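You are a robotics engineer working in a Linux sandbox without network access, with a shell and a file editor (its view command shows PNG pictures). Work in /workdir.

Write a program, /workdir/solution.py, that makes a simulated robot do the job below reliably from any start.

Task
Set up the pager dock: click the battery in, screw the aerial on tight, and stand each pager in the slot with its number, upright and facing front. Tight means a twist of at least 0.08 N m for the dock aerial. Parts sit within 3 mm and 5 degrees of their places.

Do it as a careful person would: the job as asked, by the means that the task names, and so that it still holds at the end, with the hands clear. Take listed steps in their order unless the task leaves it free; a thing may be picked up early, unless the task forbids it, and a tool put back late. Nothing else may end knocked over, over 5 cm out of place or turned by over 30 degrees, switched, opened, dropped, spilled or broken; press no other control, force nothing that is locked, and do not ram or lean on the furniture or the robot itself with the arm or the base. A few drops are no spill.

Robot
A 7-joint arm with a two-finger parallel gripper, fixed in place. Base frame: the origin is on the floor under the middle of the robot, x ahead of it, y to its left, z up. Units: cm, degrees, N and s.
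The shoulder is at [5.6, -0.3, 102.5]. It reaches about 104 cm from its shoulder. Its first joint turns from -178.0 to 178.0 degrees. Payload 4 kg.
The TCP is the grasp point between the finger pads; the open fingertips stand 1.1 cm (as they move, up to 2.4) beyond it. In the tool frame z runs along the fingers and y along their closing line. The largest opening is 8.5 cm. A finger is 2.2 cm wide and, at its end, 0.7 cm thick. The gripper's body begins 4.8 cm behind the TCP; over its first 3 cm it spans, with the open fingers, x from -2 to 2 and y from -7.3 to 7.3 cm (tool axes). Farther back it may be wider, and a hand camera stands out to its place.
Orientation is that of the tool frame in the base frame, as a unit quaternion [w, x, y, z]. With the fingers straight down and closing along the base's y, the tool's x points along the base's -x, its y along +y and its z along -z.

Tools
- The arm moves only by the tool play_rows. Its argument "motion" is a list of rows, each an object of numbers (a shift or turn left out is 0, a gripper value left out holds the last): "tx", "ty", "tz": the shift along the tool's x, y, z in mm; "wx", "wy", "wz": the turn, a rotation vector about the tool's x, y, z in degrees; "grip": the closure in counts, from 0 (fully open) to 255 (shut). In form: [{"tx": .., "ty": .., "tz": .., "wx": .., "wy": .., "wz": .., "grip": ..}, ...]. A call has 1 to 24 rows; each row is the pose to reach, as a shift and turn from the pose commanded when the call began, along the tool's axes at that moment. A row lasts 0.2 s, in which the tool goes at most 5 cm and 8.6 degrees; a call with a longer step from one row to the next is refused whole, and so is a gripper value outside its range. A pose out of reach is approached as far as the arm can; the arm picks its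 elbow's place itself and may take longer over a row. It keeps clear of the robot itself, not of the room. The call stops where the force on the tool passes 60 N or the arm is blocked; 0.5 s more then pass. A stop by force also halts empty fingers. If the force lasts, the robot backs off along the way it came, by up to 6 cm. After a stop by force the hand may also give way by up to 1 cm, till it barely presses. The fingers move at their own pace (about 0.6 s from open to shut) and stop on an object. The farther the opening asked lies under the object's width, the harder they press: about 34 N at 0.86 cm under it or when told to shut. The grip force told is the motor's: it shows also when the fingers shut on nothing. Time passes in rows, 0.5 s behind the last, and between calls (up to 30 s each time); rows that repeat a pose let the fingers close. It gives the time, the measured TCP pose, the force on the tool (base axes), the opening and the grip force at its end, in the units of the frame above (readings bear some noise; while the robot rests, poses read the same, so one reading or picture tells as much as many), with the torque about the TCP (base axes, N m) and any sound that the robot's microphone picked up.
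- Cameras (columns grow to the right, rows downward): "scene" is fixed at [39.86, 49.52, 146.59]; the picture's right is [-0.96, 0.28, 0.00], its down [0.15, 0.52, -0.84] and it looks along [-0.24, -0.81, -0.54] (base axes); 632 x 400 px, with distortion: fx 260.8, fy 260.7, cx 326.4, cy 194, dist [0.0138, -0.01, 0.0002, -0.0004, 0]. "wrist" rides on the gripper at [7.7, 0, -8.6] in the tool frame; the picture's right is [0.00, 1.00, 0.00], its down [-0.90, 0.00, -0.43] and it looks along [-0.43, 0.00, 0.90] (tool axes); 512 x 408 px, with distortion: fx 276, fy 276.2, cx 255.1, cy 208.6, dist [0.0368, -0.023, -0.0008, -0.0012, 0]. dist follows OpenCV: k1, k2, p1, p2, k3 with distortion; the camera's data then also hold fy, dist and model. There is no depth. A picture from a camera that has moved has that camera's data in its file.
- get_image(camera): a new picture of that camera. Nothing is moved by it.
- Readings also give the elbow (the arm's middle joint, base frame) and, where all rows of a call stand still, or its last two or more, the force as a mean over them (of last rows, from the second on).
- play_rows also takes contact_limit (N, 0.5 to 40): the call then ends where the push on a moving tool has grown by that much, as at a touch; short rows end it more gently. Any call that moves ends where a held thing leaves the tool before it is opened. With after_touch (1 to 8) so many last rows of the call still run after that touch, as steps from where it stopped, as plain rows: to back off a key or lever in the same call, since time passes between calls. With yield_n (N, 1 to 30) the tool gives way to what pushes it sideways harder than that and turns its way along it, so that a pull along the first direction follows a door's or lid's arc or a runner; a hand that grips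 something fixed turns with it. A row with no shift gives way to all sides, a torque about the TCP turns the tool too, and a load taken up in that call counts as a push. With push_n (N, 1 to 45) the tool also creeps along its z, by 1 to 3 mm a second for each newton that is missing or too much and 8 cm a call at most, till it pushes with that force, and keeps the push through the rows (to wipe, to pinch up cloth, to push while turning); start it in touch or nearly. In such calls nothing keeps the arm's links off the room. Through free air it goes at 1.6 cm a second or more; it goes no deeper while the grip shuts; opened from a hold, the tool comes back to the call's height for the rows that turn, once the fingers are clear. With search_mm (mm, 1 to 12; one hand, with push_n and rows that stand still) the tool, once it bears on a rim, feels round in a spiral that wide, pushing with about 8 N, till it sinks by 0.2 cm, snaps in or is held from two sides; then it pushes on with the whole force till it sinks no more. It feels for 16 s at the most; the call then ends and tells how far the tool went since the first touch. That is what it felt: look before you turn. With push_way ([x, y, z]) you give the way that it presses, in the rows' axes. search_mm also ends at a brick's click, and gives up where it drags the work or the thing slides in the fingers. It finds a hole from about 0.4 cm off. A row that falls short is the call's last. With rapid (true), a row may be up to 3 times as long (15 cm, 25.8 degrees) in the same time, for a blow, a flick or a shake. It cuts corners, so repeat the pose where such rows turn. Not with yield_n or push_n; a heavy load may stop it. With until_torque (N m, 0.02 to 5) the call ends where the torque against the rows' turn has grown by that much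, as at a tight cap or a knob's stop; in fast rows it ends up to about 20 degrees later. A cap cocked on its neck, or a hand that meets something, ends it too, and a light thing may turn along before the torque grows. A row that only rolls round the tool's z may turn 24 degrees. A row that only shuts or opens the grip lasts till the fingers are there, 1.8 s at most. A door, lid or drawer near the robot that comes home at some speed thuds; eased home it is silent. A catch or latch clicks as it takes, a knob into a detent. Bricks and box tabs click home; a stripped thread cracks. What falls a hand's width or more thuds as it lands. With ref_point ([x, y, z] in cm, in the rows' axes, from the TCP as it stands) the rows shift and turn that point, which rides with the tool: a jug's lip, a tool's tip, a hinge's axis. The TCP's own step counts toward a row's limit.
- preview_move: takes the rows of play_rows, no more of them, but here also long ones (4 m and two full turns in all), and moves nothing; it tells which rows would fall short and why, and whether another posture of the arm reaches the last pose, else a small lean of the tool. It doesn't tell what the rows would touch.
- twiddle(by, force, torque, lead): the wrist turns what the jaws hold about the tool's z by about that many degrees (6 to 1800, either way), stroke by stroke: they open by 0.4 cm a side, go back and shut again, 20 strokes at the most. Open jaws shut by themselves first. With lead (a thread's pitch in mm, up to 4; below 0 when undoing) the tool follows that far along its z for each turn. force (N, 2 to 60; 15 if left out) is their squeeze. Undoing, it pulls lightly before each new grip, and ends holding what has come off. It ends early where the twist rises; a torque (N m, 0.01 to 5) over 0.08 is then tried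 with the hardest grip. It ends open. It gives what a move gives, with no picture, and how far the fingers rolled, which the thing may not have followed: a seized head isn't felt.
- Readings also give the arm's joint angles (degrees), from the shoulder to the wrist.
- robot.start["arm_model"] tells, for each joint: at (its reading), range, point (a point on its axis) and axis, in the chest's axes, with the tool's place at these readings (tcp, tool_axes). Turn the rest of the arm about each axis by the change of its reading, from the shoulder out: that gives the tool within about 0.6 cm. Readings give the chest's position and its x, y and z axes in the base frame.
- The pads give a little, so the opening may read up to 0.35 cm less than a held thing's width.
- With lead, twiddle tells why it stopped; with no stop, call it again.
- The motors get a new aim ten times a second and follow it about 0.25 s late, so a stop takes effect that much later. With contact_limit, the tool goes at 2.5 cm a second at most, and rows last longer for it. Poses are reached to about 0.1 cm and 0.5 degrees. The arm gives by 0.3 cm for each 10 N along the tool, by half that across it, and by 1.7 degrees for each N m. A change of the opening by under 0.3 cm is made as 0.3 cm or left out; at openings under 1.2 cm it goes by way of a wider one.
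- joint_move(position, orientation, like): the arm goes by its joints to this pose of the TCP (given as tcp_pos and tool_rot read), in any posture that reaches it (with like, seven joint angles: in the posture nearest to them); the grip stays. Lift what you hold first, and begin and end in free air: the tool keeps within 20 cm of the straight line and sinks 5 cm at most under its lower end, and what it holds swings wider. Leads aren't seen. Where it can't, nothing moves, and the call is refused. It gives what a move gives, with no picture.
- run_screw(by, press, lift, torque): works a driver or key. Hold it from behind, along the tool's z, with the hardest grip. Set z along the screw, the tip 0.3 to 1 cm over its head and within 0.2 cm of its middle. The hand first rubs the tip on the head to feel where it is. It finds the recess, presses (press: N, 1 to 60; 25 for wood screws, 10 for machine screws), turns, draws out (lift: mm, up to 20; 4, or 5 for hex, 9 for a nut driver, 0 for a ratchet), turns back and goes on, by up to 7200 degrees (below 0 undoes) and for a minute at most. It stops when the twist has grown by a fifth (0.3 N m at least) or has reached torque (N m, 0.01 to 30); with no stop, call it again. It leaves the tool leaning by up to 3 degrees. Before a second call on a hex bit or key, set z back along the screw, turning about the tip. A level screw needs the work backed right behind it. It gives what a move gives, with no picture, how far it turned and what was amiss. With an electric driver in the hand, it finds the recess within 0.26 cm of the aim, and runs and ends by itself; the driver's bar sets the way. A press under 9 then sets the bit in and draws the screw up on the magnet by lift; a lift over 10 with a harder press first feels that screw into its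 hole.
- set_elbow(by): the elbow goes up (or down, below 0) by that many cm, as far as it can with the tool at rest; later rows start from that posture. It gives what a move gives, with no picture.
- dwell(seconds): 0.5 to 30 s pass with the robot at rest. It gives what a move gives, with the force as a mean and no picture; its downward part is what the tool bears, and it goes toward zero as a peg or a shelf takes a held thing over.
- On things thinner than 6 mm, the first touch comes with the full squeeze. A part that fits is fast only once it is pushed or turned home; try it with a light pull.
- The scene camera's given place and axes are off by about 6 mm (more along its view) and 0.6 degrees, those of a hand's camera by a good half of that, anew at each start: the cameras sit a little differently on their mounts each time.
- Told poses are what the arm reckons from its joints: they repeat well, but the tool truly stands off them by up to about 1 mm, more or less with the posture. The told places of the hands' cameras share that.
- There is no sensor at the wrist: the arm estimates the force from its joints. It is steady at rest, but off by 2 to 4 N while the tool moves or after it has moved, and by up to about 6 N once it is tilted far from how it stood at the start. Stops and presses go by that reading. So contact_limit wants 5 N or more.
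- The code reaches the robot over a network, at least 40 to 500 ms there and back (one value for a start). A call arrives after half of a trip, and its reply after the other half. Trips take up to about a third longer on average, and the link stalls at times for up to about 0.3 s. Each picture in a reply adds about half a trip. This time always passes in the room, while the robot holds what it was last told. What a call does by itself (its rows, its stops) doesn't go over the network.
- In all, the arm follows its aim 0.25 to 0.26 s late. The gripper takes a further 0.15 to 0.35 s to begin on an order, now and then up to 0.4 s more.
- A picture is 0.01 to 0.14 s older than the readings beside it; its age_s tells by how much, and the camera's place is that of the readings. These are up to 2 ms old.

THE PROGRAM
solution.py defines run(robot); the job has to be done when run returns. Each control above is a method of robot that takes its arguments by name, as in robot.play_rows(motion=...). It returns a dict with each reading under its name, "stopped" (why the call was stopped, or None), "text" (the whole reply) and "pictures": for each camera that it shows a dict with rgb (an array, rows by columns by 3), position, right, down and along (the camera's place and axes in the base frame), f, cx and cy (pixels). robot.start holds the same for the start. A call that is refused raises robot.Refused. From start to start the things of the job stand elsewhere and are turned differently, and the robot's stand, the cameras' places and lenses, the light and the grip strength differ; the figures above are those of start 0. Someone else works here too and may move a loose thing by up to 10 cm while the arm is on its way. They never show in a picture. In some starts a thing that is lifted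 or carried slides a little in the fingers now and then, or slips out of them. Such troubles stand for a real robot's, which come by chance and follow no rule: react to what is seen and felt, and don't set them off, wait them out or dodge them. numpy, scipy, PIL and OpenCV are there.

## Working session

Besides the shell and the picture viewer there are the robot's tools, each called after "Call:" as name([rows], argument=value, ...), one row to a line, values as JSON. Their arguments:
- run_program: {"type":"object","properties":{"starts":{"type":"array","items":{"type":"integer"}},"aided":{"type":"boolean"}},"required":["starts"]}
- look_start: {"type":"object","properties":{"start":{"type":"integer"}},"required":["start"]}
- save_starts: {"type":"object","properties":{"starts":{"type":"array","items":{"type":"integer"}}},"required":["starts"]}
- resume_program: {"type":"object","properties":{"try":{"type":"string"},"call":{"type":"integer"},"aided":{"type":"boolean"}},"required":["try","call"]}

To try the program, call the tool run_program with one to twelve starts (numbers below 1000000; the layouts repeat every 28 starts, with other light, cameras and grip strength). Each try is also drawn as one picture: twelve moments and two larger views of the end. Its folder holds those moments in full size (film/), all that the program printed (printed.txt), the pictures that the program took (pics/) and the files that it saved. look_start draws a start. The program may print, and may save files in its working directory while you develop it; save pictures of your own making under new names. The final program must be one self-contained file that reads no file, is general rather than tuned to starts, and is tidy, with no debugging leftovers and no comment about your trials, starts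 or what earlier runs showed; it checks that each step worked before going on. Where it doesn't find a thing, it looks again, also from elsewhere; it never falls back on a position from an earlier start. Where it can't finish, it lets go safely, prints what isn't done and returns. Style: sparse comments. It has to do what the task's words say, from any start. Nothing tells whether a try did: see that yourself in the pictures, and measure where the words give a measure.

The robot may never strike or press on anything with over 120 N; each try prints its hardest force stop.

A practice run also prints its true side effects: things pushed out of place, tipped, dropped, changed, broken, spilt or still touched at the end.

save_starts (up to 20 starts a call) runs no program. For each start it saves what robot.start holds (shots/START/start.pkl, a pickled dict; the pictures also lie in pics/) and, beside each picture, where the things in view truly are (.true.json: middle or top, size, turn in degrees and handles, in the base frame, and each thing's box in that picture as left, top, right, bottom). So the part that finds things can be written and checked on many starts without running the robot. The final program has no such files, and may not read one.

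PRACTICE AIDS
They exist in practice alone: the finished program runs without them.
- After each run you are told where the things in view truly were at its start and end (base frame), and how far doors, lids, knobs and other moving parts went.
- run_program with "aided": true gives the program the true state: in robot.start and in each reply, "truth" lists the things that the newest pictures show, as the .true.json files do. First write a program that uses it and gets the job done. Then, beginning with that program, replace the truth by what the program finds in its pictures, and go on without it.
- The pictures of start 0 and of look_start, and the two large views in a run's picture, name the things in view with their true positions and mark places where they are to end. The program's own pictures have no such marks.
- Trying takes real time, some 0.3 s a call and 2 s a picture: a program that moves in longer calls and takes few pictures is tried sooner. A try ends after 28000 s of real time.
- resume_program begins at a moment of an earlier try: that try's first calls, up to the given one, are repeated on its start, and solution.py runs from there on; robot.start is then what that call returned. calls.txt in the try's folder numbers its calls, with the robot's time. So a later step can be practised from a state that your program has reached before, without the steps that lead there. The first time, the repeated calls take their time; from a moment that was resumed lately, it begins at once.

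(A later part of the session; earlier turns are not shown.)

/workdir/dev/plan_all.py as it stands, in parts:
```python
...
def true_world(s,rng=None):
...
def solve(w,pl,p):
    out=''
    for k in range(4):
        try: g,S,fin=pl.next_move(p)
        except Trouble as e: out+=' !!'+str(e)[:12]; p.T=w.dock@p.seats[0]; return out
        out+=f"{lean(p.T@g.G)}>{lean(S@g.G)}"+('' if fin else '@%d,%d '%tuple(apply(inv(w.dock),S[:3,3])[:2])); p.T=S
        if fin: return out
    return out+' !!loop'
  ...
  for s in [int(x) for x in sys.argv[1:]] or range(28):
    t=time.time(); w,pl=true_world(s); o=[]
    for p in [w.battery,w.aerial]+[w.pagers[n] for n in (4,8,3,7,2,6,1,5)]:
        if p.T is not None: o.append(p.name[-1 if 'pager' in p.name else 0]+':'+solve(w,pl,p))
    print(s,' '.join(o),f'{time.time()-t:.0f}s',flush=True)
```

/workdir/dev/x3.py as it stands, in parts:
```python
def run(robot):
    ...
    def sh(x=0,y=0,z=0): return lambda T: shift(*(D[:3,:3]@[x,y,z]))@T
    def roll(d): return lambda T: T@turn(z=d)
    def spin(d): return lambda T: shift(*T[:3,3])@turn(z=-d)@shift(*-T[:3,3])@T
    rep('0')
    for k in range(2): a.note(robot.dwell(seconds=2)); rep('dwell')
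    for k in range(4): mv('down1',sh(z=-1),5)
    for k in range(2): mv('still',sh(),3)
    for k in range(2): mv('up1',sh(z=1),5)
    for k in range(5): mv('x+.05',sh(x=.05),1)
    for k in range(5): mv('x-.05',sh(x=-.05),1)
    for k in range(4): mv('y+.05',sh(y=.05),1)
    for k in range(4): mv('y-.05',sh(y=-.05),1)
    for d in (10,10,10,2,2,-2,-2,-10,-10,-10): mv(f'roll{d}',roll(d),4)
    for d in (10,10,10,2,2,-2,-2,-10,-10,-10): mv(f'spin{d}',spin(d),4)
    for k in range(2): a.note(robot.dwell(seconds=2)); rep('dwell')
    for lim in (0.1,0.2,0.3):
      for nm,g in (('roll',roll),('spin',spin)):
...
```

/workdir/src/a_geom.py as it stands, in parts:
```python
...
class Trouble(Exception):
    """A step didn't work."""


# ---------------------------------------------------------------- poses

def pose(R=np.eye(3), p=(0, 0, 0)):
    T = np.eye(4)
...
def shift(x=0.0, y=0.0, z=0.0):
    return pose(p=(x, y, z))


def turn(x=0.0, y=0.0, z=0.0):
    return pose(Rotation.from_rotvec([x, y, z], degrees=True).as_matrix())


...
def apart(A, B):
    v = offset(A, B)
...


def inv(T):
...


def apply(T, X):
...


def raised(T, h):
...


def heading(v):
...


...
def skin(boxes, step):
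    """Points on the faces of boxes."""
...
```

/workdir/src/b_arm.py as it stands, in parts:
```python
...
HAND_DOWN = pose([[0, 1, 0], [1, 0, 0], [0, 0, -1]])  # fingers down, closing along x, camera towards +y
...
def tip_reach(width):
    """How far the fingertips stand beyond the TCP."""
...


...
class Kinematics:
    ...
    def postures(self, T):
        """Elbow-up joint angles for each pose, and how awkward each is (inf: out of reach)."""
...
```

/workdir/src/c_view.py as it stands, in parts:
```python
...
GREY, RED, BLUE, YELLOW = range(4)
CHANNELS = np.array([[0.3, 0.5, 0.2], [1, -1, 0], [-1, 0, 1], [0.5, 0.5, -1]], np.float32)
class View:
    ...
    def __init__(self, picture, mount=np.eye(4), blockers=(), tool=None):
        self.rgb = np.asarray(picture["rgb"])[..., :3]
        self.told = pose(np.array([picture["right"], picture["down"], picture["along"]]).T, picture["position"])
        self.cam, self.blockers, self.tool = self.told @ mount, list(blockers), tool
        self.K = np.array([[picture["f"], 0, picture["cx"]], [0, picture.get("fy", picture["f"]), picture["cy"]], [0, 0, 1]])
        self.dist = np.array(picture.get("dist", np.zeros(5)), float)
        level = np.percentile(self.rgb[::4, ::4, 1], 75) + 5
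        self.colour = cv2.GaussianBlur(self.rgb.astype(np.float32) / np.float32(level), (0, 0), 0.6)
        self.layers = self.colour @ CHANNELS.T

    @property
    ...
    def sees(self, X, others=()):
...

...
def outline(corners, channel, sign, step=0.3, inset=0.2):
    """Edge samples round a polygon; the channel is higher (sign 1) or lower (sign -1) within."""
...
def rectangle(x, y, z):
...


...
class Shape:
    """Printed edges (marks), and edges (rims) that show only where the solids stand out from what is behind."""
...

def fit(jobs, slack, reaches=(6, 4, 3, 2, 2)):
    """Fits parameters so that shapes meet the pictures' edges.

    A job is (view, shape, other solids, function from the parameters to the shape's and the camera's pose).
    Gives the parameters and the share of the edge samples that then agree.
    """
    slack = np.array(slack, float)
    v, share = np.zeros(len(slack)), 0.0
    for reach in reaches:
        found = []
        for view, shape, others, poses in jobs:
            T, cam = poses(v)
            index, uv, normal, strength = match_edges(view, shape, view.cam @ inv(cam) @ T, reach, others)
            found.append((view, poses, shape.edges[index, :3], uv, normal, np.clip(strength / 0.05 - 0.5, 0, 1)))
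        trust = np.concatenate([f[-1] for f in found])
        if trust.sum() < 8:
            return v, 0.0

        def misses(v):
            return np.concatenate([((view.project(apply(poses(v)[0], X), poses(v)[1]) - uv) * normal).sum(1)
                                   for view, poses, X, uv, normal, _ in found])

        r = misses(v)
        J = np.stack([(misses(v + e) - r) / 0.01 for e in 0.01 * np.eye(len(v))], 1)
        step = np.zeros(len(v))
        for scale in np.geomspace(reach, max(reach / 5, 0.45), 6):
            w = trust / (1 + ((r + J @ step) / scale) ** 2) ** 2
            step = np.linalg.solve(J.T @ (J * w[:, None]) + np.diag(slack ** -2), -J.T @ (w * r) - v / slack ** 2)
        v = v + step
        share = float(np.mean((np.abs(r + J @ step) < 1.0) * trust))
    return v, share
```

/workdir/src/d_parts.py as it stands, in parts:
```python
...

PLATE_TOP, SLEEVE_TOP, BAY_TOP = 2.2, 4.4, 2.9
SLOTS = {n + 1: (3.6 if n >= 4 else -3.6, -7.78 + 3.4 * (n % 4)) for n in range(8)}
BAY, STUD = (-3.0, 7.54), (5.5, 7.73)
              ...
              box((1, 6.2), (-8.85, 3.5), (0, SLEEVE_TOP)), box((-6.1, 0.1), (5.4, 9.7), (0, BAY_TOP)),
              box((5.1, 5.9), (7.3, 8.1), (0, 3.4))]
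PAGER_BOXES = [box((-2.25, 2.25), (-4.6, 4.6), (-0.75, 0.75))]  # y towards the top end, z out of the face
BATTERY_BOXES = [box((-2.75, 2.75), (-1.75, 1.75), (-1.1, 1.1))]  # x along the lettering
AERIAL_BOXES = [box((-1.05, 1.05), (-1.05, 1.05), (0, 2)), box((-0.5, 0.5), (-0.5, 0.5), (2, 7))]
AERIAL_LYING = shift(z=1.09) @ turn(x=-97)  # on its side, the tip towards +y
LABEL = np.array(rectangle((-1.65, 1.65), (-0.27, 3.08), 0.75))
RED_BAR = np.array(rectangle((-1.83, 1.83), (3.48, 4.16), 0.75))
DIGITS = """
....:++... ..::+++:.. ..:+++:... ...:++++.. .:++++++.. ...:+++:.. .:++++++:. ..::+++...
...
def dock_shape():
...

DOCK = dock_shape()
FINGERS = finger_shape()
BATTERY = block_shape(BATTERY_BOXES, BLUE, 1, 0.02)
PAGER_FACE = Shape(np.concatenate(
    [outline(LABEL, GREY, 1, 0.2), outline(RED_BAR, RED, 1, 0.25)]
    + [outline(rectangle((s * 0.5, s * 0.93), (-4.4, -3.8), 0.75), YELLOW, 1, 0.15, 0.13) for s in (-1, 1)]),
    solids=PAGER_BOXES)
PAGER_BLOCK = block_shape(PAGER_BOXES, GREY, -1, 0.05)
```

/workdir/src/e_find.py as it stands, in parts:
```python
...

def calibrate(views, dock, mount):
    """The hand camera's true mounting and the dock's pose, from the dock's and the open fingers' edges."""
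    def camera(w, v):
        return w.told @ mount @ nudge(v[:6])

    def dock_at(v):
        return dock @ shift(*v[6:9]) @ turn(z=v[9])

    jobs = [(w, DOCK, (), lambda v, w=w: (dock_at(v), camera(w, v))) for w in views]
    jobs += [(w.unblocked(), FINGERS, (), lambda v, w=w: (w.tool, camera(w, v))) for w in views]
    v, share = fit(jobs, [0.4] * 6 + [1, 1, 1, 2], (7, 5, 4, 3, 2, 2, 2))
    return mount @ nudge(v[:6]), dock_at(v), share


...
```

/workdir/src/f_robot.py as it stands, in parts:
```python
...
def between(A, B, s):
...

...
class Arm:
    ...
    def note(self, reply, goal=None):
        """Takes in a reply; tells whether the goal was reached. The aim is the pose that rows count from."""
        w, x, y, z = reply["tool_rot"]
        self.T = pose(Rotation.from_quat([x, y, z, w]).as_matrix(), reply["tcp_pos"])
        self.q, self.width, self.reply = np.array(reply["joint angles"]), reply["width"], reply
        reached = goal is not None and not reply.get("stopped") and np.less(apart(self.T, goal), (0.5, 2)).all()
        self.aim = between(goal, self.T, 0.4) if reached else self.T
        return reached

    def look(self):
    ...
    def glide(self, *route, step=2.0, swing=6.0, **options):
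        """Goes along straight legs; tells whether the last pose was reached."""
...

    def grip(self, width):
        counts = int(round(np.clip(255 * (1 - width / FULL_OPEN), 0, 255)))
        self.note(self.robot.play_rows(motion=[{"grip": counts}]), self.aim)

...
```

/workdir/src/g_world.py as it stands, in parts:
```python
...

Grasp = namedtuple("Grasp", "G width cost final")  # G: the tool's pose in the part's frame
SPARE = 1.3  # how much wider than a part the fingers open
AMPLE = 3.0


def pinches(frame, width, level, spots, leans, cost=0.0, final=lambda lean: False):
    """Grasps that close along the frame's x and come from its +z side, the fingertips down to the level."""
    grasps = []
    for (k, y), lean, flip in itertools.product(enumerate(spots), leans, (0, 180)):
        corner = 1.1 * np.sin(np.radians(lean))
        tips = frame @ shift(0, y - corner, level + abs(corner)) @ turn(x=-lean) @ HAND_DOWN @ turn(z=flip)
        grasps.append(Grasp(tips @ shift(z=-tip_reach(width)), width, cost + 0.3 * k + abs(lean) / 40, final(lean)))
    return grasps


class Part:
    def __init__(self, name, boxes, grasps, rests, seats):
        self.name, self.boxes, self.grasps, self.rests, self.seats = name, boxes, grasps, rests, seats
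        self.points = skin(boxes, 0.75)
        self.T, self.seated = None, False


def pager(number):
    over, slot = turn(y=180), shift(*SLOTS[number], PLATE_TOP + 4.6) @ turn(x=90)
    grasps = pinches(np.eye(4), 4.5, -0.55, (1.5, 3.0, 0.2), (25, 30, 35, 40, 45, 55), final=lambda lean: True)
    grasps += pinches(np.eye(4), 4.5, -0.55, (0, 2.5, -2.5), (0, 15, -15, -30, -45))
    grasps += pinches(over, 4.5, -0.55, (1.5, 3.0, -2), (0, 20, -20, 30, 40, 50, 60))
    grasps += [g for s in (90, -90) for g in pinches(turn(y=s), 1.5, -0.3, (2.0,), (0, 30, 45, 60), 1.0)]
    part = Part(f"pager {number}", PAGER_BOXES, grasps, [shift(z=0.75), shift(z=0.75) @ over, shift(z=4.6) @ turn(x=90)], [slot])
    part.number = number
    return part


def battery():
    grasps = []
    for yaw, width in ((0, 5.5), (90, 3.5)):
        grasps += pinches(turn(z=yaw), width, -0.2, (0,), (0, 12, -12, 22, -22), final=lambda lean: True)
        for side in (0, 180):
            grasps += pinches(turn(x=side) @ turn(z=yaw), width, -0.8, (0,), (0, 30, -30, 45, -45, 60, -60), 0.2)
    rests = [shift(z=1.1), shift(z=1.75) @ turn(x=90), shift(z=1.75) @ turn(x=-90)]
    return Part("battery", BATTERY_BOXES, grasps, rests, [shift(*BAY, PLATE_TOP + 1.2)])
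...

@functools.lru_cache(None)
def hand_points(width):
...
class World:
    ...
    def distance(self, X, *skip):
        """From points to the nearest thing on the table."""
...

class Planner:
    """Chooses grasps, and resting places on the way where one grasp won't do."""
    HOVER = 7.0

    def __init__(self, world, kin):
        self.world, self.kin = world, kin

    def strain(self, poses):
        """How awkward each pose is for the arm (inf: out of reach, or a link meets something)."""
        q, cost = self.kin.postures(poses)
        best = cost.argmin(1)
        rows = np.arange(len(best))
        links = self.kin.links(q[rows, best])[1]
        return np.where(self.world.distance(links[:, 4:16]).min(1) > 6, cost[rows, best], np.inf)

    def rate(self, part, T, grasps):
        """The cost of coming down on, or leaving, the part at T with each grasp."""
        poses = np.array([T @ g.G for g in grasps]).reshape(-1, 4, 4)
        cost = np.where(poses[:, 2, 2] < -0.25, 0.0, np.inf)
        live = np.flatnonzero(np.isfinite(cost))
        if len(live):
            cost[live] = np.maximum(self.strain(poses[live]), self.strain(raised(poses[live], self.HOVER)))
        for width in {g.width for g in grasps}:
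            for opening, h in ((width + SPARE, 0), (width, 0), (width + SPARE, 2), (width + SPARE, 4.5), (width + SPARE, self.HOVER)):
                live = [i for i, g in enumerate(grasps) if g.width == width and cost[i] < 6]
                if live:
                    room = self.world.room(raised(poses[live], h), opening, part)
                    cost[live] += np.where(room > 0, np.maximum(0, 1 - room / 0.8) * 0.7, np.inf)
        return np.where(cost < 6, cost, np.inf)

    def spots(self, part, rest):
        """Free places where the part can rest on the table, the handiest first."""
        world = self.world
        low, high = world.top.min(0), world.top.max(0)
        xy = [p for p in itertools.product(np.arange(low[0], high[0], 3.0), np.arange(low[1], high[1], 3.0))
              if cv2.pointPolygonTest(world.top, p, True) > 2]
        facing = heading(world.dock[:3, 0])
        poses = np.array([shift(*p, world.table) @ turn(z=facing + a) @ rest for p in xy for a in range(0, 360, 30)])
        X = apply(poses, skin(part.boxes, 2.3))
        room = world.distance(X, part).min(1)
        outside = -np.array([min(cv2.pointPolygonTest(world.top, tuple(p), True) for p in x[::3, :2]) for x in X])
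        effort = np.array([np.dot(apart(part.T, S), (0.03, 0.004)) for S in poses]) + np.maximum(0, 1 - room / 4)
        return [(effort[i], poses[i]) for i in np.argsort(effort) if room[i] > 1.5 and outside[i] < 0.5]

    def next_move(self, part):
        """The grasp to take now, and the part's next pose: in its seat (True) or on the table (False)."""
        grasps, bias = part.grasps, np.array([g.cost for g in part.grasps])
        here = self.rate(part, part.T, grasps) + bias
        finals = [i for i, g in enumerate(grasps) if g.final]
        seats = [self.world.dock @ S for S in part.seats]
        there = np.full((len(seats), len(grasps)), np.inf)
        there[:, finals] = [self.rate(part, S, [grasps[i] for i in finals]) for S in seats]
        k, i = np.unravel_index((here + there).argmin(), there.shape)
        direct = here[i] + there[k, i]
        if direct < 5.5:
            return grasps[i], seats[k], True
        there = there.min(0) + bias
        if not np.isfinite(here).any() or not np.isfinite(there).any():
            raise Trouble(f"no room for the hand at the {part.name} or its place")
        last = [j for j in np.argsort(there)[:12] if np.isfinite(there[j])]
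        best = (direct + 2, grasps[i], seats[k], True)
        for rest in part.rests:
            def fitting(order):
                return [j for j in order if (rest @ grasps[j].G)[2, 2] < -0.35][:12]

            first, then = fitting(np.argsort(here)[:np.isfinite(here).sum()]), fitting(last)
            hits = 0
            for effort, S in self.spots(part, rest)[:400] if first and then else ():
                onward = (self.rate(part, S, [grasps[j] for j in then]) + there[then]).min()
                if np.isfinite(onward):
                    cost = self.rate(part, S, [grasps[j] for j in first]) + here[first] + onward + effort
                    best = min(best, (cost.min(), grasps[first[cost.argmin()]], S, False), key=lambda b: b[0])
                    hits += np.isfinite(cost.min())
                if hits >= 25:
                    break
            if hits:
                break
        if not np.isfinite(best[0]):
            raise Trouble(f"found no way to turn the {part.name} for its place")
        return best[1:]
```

```bash
cd /workdir && python - <<'EOF'
import re
def sub(f,a,b):
    s=open(f).read(); assert s.count(a)==1,(f,a,s.count(a)); open(f,'w').write(s.replace(a,b))
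# fit with edge bias
f='src/c_view.py'
sub(f,'''def fit(jobs, slack, reaches=(6, 4, 3, 2, 2)):''','''def fit(jobs, slack, reaches, bloom=0.0):''')
sub(f,'''    Gives the parameters and the share of the edge samples that then agree.
    """
    slack = np.array(slack, float)
    v, share = np.zeros(len(slack)), 0.0
''','''    Bloom is how far (pixels) blur may shift a shape's edges towards their dark side.
    Gives the parameters and the share of the edge samples that then agree.
    """
    shapes = list({id(job[1]): job[1] for job in jobs}.values()) if bloom else []
    n, share = len(slack), 0.0
    v, slack = np.zeros(n), np.r_[slack, [bloom] * len(shapes)]
''')
sub(f,'''        J = np.stack([(misses(v + e) - r) / 0.01 for e in 0.01 * np.eye(len(v))], 1)
        step = np.zeros(len(v))
''','''        J = np.stack([(misses(v + e) - r) / 0.01 for e in 0.01 * np.eye(n)]
                     + [np.repeat([job[1] is s for job in jobs], [len(f[-1]) for f in found]) for s in shapes], 1)
        step, prior = np.zeros(len(slack)), np.r_[v, np.zeros(len(shapes))] / slack ** 2
''')
sub(f,'''-J.T @ (w * r) - v / slack ** 2)
        v = v + step
''','''-J.T @ (w * r) - prior)
        v = v + step[:n]
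''')
sub(f,'''        self.layers = self.colour @ CHANNELS.T
''','''        self.layers, self.pagers = self.colour @ CHANNELS.T, None
''')
f='src/d_parts.py'
sub(f,'''DOCK = dock_shape()
''','''def pager_shape(view, T):
    """The pager's print and the outline of its red cap; also that of its body where the face is turned away."""
    eye, rows = apply(inv(T), view.eye), []
    for axis, side in ((0, 0), (0, 1), (1, 1), (2, 0), (2, 1)):
        if (eye[axis] - CAP[axis, side]) * (2 * side - 1) > 0.3:
            face = np.roll(rectangle(CAP[axis - 2], CAP[axis - 1], CAP[axis, side]), axis + 1, 1)
            rows.append(outline(face, RED, 1, 0.25, 0.15))
    rows = np.concatenate(rows + [PAGER_FACE.marks])
    _, index, count = np.unique(np.round(rows[:, :3], 2), axis=0, return_index=True, return_counts=True)
    return Shape(rows[index[count == 1]], PAGER_BLOCK.rims if eye[2] < 0 or abs(T[2, 0]) > 0.7 else None, PAGER_BLOCK.solids)


DOCK = dock_shape()
''')
sub(f,'''DIGITS = """''','''CAP = np.array([(-2.21, 2.21), (4.3, 4.56), (-0.71, 0.71)])
DIGITS = """''')
f='src/e_find.py'
sub(f,'''def calibrate(views, dock, mount):
    """The hand camera's true mounting and the dock's pose, from the dock's and the open fingers' edges."""''',
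'''def calibrate(views, dock, pagers, mount):
    """The hand camera's true mounting and the dock's pose, from the dock, the lying pagers and the open fingers."""''')
sub(f,'''    jobs = [(w, DOCK''','''    def pager_at(k, v):
        x, y, yaw = v[10 + 3 * k:13 + 3 * k]
        return raised(pagers[k], v[8]) @ shift(x, y) @ turn(z=yaw)

    jobs = [(w, DOCK''')
sub(f,'''    v, share = fit(jobs, [0.4] * 6 + [1, 1, 1, 2], (7, 5, 4, 3, 2, 2, 2))
''','''    jobs += [(w, PAGER_FACE, (), lambda v, w=w, k=k: (pager_at(k, v), camera(w, v)))
             for w in views for k, T in enumerate(pagers) if w.sees(apply(T, LABEL)).all()]
    v, share = fit(jobs, [0.4] * 6 + [1, 1, 1, 2] + [1, 1, 2] * len(pagers), (4, 3, 2, 2) if pagers else (7, 5, 4, 3, 2, 2), 1.0)
''')
f='src/f_robot.py'
sub(f,'''        self.aim = between(goal, self.T, 0.4) if reached else self.T
        return reached
''','''        self.aim = between(goal, self.T, 0.4) if reached and np.less(apart(self.T, goal), (0.13, 0.9)).all() else self.T
        return reached

    def heard(self, sound):
        return any(line.startswith("heard") and sound in line for line in self.reply["text"].splitlines())
''')
sub(f,'''    def grip(self, width):''','''    def settle(self, T):
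        for _ in range(2):
            if not np.less(apart(self.T, T), (0.05, 0.5)).all():
                self.glide(T, step=1)

    def rise(self, h):
        return self.glide(raised(self.aim, h), step=1)

    def lower(self, T, force=7, step=0.2):
        return self.glide(T, step=step, contact_limit=force)

    def grip(self, width):''')
EOF
python - <<'EOF'
s=open('/workdir/src/g_world.py').read()
a,b=s.index('Grasp = '),s.index('@functools')
s=s[:a]+'''Grasp = namedtuple("Grasp", "G width cost final")  # G: the tool's pose in the part's frame
Move = namedtuple("Move", "grasp to final")
SPARES = (1.5, 1.1, 0.7)  # how much wider than a part the fingers open
HOVER = 7.0
AMPLE = 3.0


def pinches(frame, width, level, spots, leans, cost=0.0, final=False):
    """Grasps that close along the frame's x and come from its +z side, the fingertips down to the level."""
    grasps = []
    for (k, y), lean, flip in itertools.product(enumerate(spots), leans, (0, 180)):
        corner = 1.1 * np.sin(np.radians(lean))
        tips = frame @ shift(0, y - corner, level + abs(corner)) @ turn(x=-lean) @ HAND_DOWN @ turn(z=flip)
        grasps.append(Grasp(tips @ shift(z=-tip_reach(width)), width, cost + 0.3 * k + abs(lean) / 40, final))
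    return grasps


class Part:
    """A thing to be put in. Its seats are poses on the dock; it meets their rim when it is `lead` above them."""

    def __init__(self, name, boxes, shape, grasps, rests, seats, lead):
        self.name, self.boxes, self.shape, self.grasps = name, boxes, shape, grasps
        self.rests, self.seats, self.lead = rests, seats, lead
        self.points = skin(boxes, 0.75)
        self.T, self.seated, self.failed = None, False, []


def pager(number):
    over, slot = turn(y=180), shift(*SLOTS[number], PLATE_TOP + 4.6) @ turn(x=90)
    grasps = pinches(np.eye(4), 4.5, -0.5, (1.5, 3.0, 0.2), (25, 30, 35, 40, 45, 55), final=True)
    grasps += pinches(np.eye(4), 4.5, -0.5, (0, 2.5, -2.5), (0, 15, -15, -30, -45))
    grasps += pinches(over, 4.5, -0.5, (1.5, 3.0, -2), (0, 20, -20, 30, 40, 50, 60))
    grasps += pinches(turn(x=-90), 4.5, 2.4, (0,), (0, 20, -20), 1.0, final=True)
    grasps += [g for s in (90, -90) for g in pinches(turn(y=s), 1.5, -0.3, (2.0,), (0, 30, 45, 60), 1.0)]
    rests = [shift(z=0.75), shift(z=0.75) @ over, shift(z=2.25) @ turn(y=90), shift(z=2.25) @ turn(y=-90), shift(z=4.6) @ turn(x=90)]
    part = Part(f"pager {number}", PAGER_BOXES, pager_shape, grasps, rests, [slot], SLEEVE_TOP - PLATE_TOP)
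    part.number = number
    return part


def battery():
    grasps = []
    for yaw, width in ((0, 5.5), (90, 3.5)):
        grasps += pinches(turn(z=yaw), width, -0.15, (0,), (0, 12, -12, 22, -22, 32, -32), final=True)
        for side in (0, 180):
            grasps += pinches(turn(x=side) @ turn(z=yaw), width, -0.8, (0,), (0, 30, -30, 45, -45, 60, -60), 0.2)
    rests = [shift(z=1.1), shift(z=1.75) @ turn(x=90), shift(z=1.75) @ turn(x=-90), shift(z=1.1) @ turn(x=180)]
    return Part("battery", BATTERY_BOXES, BATTERY, grasps, rests, [shift(*BAY, PLATE_TOP + 1.1)], BAY_TOP - PLATE_TOP)


def aerial():
    spins = [turn(z=a) for a in range(0, 360, 30)]
    grasps = [g for R in spins[:6] for g in pinches(R, 2.2, 0.35, (0,), (0, 15, -15, 30, -30, 45, -45), final=True)]
    grasps += pinches(turn(x=90), 2.2, -0.8, (1.8, 1.2), (0, -20, -40, 20, 35, 45, 55, 65))
    seats = [shift(*STUD, THREAD[0]) @ R for R in spins]
    return Part("aerial", AERIAL_BOXES, aerial_shape, grasps, [np.eye(4), AERIAL_LYING], seats, STUD_TOP - THREAD[0])


'''+s[b:]
a=s.index('class Planner')
s=s[:a]+'''class Planner:
    """Chooses grasps, and resting places on the way where one grasp won't do."""

    def __init__(self, world, kin):
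        self.world, self.kin = world, kin

    def strain(self, poses):
        """How awkward each pose is for the arm (inf: out of reach, or a link meets something)."""
        q, cost = self.kin.postures(poses)
        best = cost.argmin(1)
        rows = np.arange(len(best))
        links = self.kin.links(q[rows, best])[1]
        return np.where(self.world.distance(links[:, 4:16]).min(1) > 6, cost[rows, best], np.inf)

    def rate(self, part, T, grasps):
        """The cost of coming down on, or leaving, the part at T with each grasp."""
        poses = np.array([T @ g.G for g in grasps]).reshape(-1, 4, 4)
        cost = np.where(poses[:, 2, 2] < -0.25, 0.0, np.inf)
        live = np.flatnonzero(np.isfinite(cost))
        if len(live):
            cost[live] = np.maximum(self.strain(poses[live]), self.strain(raised(poses[live], HOVER)))
        for width in {g.width for g in grasps}:
            for spare, h in ((SPARES[-1], 0), (0, 0), (SPARES[-1], 2), (SPARES[-1], 4.5), (SPARES[-1], HOVER)):
                live = [i for i, g in enumerate(grasps) if g.width == width and cost[i] < 6]
                if live:
                    room = self.world.room(raised(poses[live], h), width + spare, part)
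                    cost[live] += np.where(room > 0, np.maximum(0, 1 - room / 0.8) * 0.7, np.inf)
        return np.where(cost < 6, cost, np.inf)

    def opening(self, part, T, width):
        """The widest opening for which there is room on the way down to the tool pose T."""
        poses = [raised(T, h) for h in (0, 2, 4.5, HOVER)]
        return next((width + s for s in SPARES if self.world.room(poses, width + s, part).min() > 0.1), width + SPARES[-1])

    def spots(self, part, rest):
        """Free places where the part can rest on the table, the handiest first."""
        world = self.world
        low, high = world.top.min(0), world.top.max(0)
        xy = [p for p in itertools.product(np.arange(low[0], high[0], 3.0), np.arange(low[1], high[1], 3.0))
              if cv2.pointPolygonTest(world.top, p, True) > 2]
        facing = heading(world.dock[:3, 0])
        poses = np.array([shift(*p, world.table) @ turn(z=facing + a) @ rest for p in xy for a in range(0, 360, 30)])
        X = apply(poses, skin(part.boxes, 2.3))
        room = world.distance(X, part).min(1)
        outside = -np.array([min(cv2.pointPolygonTest(world.top, tuple(p), True) for p in x[::3, :2]) for x in X])
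        effort = np.array([np.dot(apart(part.T, S), (0.03, 0.004)) for S in poses]) + np.maximum(0, 1 - room / 4)
        return [(effort[i], poses[i]) for i in np.argsort(effort) if room[i] > 1.5 and outside[i] < 0.5]

    def stopovers(self, part, ahead, wanted):
        """The cost from holding the part with each wanted grasp to its seat, with one more stop on the table, and that stop."""
        grasps, bias = part.grasps, np.array([g.cost for g in part.grasps])
        costs, stops = np.full(len(grasps), np.inf), [None] * len(grasps)
        for k, rest in enumerate(part.rests):
            upper = np.array([(rest @ g.G)[2, 2] < -0.35 for g in grasps])
            first = np.array([j for j in wanted if upper[j]][:30], int)
            then = [j for j in np.argsort(ahead + bias) if upper[j] and np.isfinite(ahead[j])][:14]
            spots, hits = self.spots(part, rest) if len(first) and then else [], 0
            for effort, S in spots[:60] + spots[60::max(1, len(spots) // 150) | 1]:
                onward = (self.rate(part, S, [grasps[j] for j in then]) + (ahead + bias)[then]).min()
                if np.isfinite(onward):
                    cost = self.rate(part, S, [grasps[j] for j in first]) + onward + effort + 1 + 2 * (k > 0)
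                    for j, c in zip(first, cost):
                        costs[j], stops[j] = min((costs[j], stops[j]), (c, S), key=lambda f: f[0])
                    hits += np.isfinite(cost).any()
                if hits >= 25:
                    break
            if hits >= 25 and len(wanted) < len(grasps):
                break
        return costs, stops

    def next_move(self, part):
        """The grasp to take now, and the part's next pose: in its seat, or on the table."""
        grasps, bias = part.grasps, np.array([g.cost for g in part.grasps])
        here = self.rate(part, part.T, grasps) + bias
        for T in part.failed:
            here += [2 * np.less(apart(T, part.T @ g.G), (4, 18)).all() for g in grasps]
        if not np.isfinite(here).any():
            raise Cramped(f"no room for the hand at the {part.name}")
        finals = [i for i, g in enumerate(grasps) if g.final]
        seats = [self.world.dock @ S for S in part.seats]
        there = np.full((len(seats), len(grasps)), np.inf)
        there[:, finals] = [self.rate(part, S, [grasps[i] for i in finals]) for S in seats]
        k, i = np.unravel_index((here + there).argmin(), there.shape)
        direct, ahead = here[i] + there[k, i], there.min(0)
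        for _ in range(3 * (direct > 5.5)):
            costs, stops = self.stopovers(part, ahead, np.argsort(here)[:np.isfinite(here).sum()])
            j = (here + costs).argmin()
            if here[j] + costs[j] < direct + 3:
                return Move(grasps[j], stops[j], False)
            if np.isfinite(direct):
                break
            ahead = np.minimum(ahead, self.stopovers(part, ahead, np.argsort(bias))[0])
        if not np.isfinite(direct):
            raise Trouble(f"found no way to turn the {part.name} for its place")
        return Move(grasps[i], part.seats[k], True)

    def stroke(self, part):
        """Tool poses, 15 degrees apart, for one clockwise stroke on the aerial."""
        grasps, best = pinches(np.eye(4), 2.2, 0.4, (0,), (0, 10, 20, 30, 40)), (np.inf, None)
        spins = [self.world.dock @ part.seats[0] @ turn(z=-a) for a in range(0, 360, 15)]
        costs = np.array([self.rate(part, S, grasps) for S in spins]) + [g.cost for g in grasps]
        for (steps, extra), k in itertools.product(((6, 0), (4, 1), (2, 3)), range(len(spins))):
            run = (k + np.arange(steps + 1)) % len(spins)
            cost = costs[run].max(0) + extra
            best = min(best, (cost.min(), [spins[j] @ grasps[cost.argmin()].G for j in run]), key=lambda f: f[0])
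        if best[1] is None:
            raise Trouble("no room to turn the aerial")
        return best[1]
'''
open('/workdir/src/g_world.py','w').write(s)
def sub(f,a,b):
    s=open(f).read(); assert s.count(a)==1,(f,a,s.count(a)); open(f,'w').write(s.replace(a,b))
sub('/workdir/src/a_geom.py','''    """A step didn't work."""
''','''    """A step didn't work."""


class Cramped(Trouble):
    """The fingers don't fit round a part where it lies."""
''')
sub('/workdir/src/d_parts.py','PLATE_TOP, SLEEVE_TOP, BAY_TOP = 2.2, 4.4, 2.9\n','PLATE_TOP, SLEEVE_TOP, BAY_TOP, STUD_TOP = 2.2, 4.4, 2.9, 3.4\nTHREAD = (2.95, 2.55)  # the height of the aerial\'s foot where the thread takes, and when it is home\n')
sub('/workdir/src/d_parts.py','(7.3, 8.1), (0, 3.4))','(7.3, 8.1), (0, STUD_TOP))')
s=open('/workdir/dev/plan_all.py').read()
s=s.replace("        out+=f\"{lean(p.T@g.G)}","        if fin: S=w.dock@S\n        out+=f\"{lean(p.T@g.G)}").replace("true_world(s); o=[]","true_world(s%28,np.random.default_rng(s)); o=[]")
s=s.replace("+solve(w,pl,p))","+solve(w,pl,p))\n        if p is w.aerial: q=pl.stroke(p); o.append(f'S{len(q)}/{lean(q[0])}')").replace("range(4):","range(5):")
open('/workdir/dev/plan_all.py','w').write(s)
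EOF
(OMP_NUM_THREADS=1 OPENBLAS_NUM_THREADS=1 python dev/plan_all.py 6 7 14 24 26 2 16 17 1 18 34 35 42 52 54 0 4 21 12 > /tmp/plan_all.txt 2>&1 &); sleep 100; cat /tmp/plan_all.txt
```

```text
Traceback (most recent call last):
  File "/workdir/dev/plan_all.py", line 1, in <module>
    exec(open('/workdir/dev/stands.py').read())
    ~~~~^^^^^^^^^^^^^^^^^^^^^^^^^^^^^^^^^^^^^^^
  File "<string>", line 1, in <module>
  File "<string>", line 3, in <module>
  File "/workdir/src/h_job.py", line 6, in <module>
    class Job:
  File "/workdir/src/h_job.py", line 188, in Job
    def let_go(self, width, rise=Planner.HOVER):
                                 ^^^^^^^^^^^^^
AttributeError: type object 'Planner' has no attribute 'HOVER'
```

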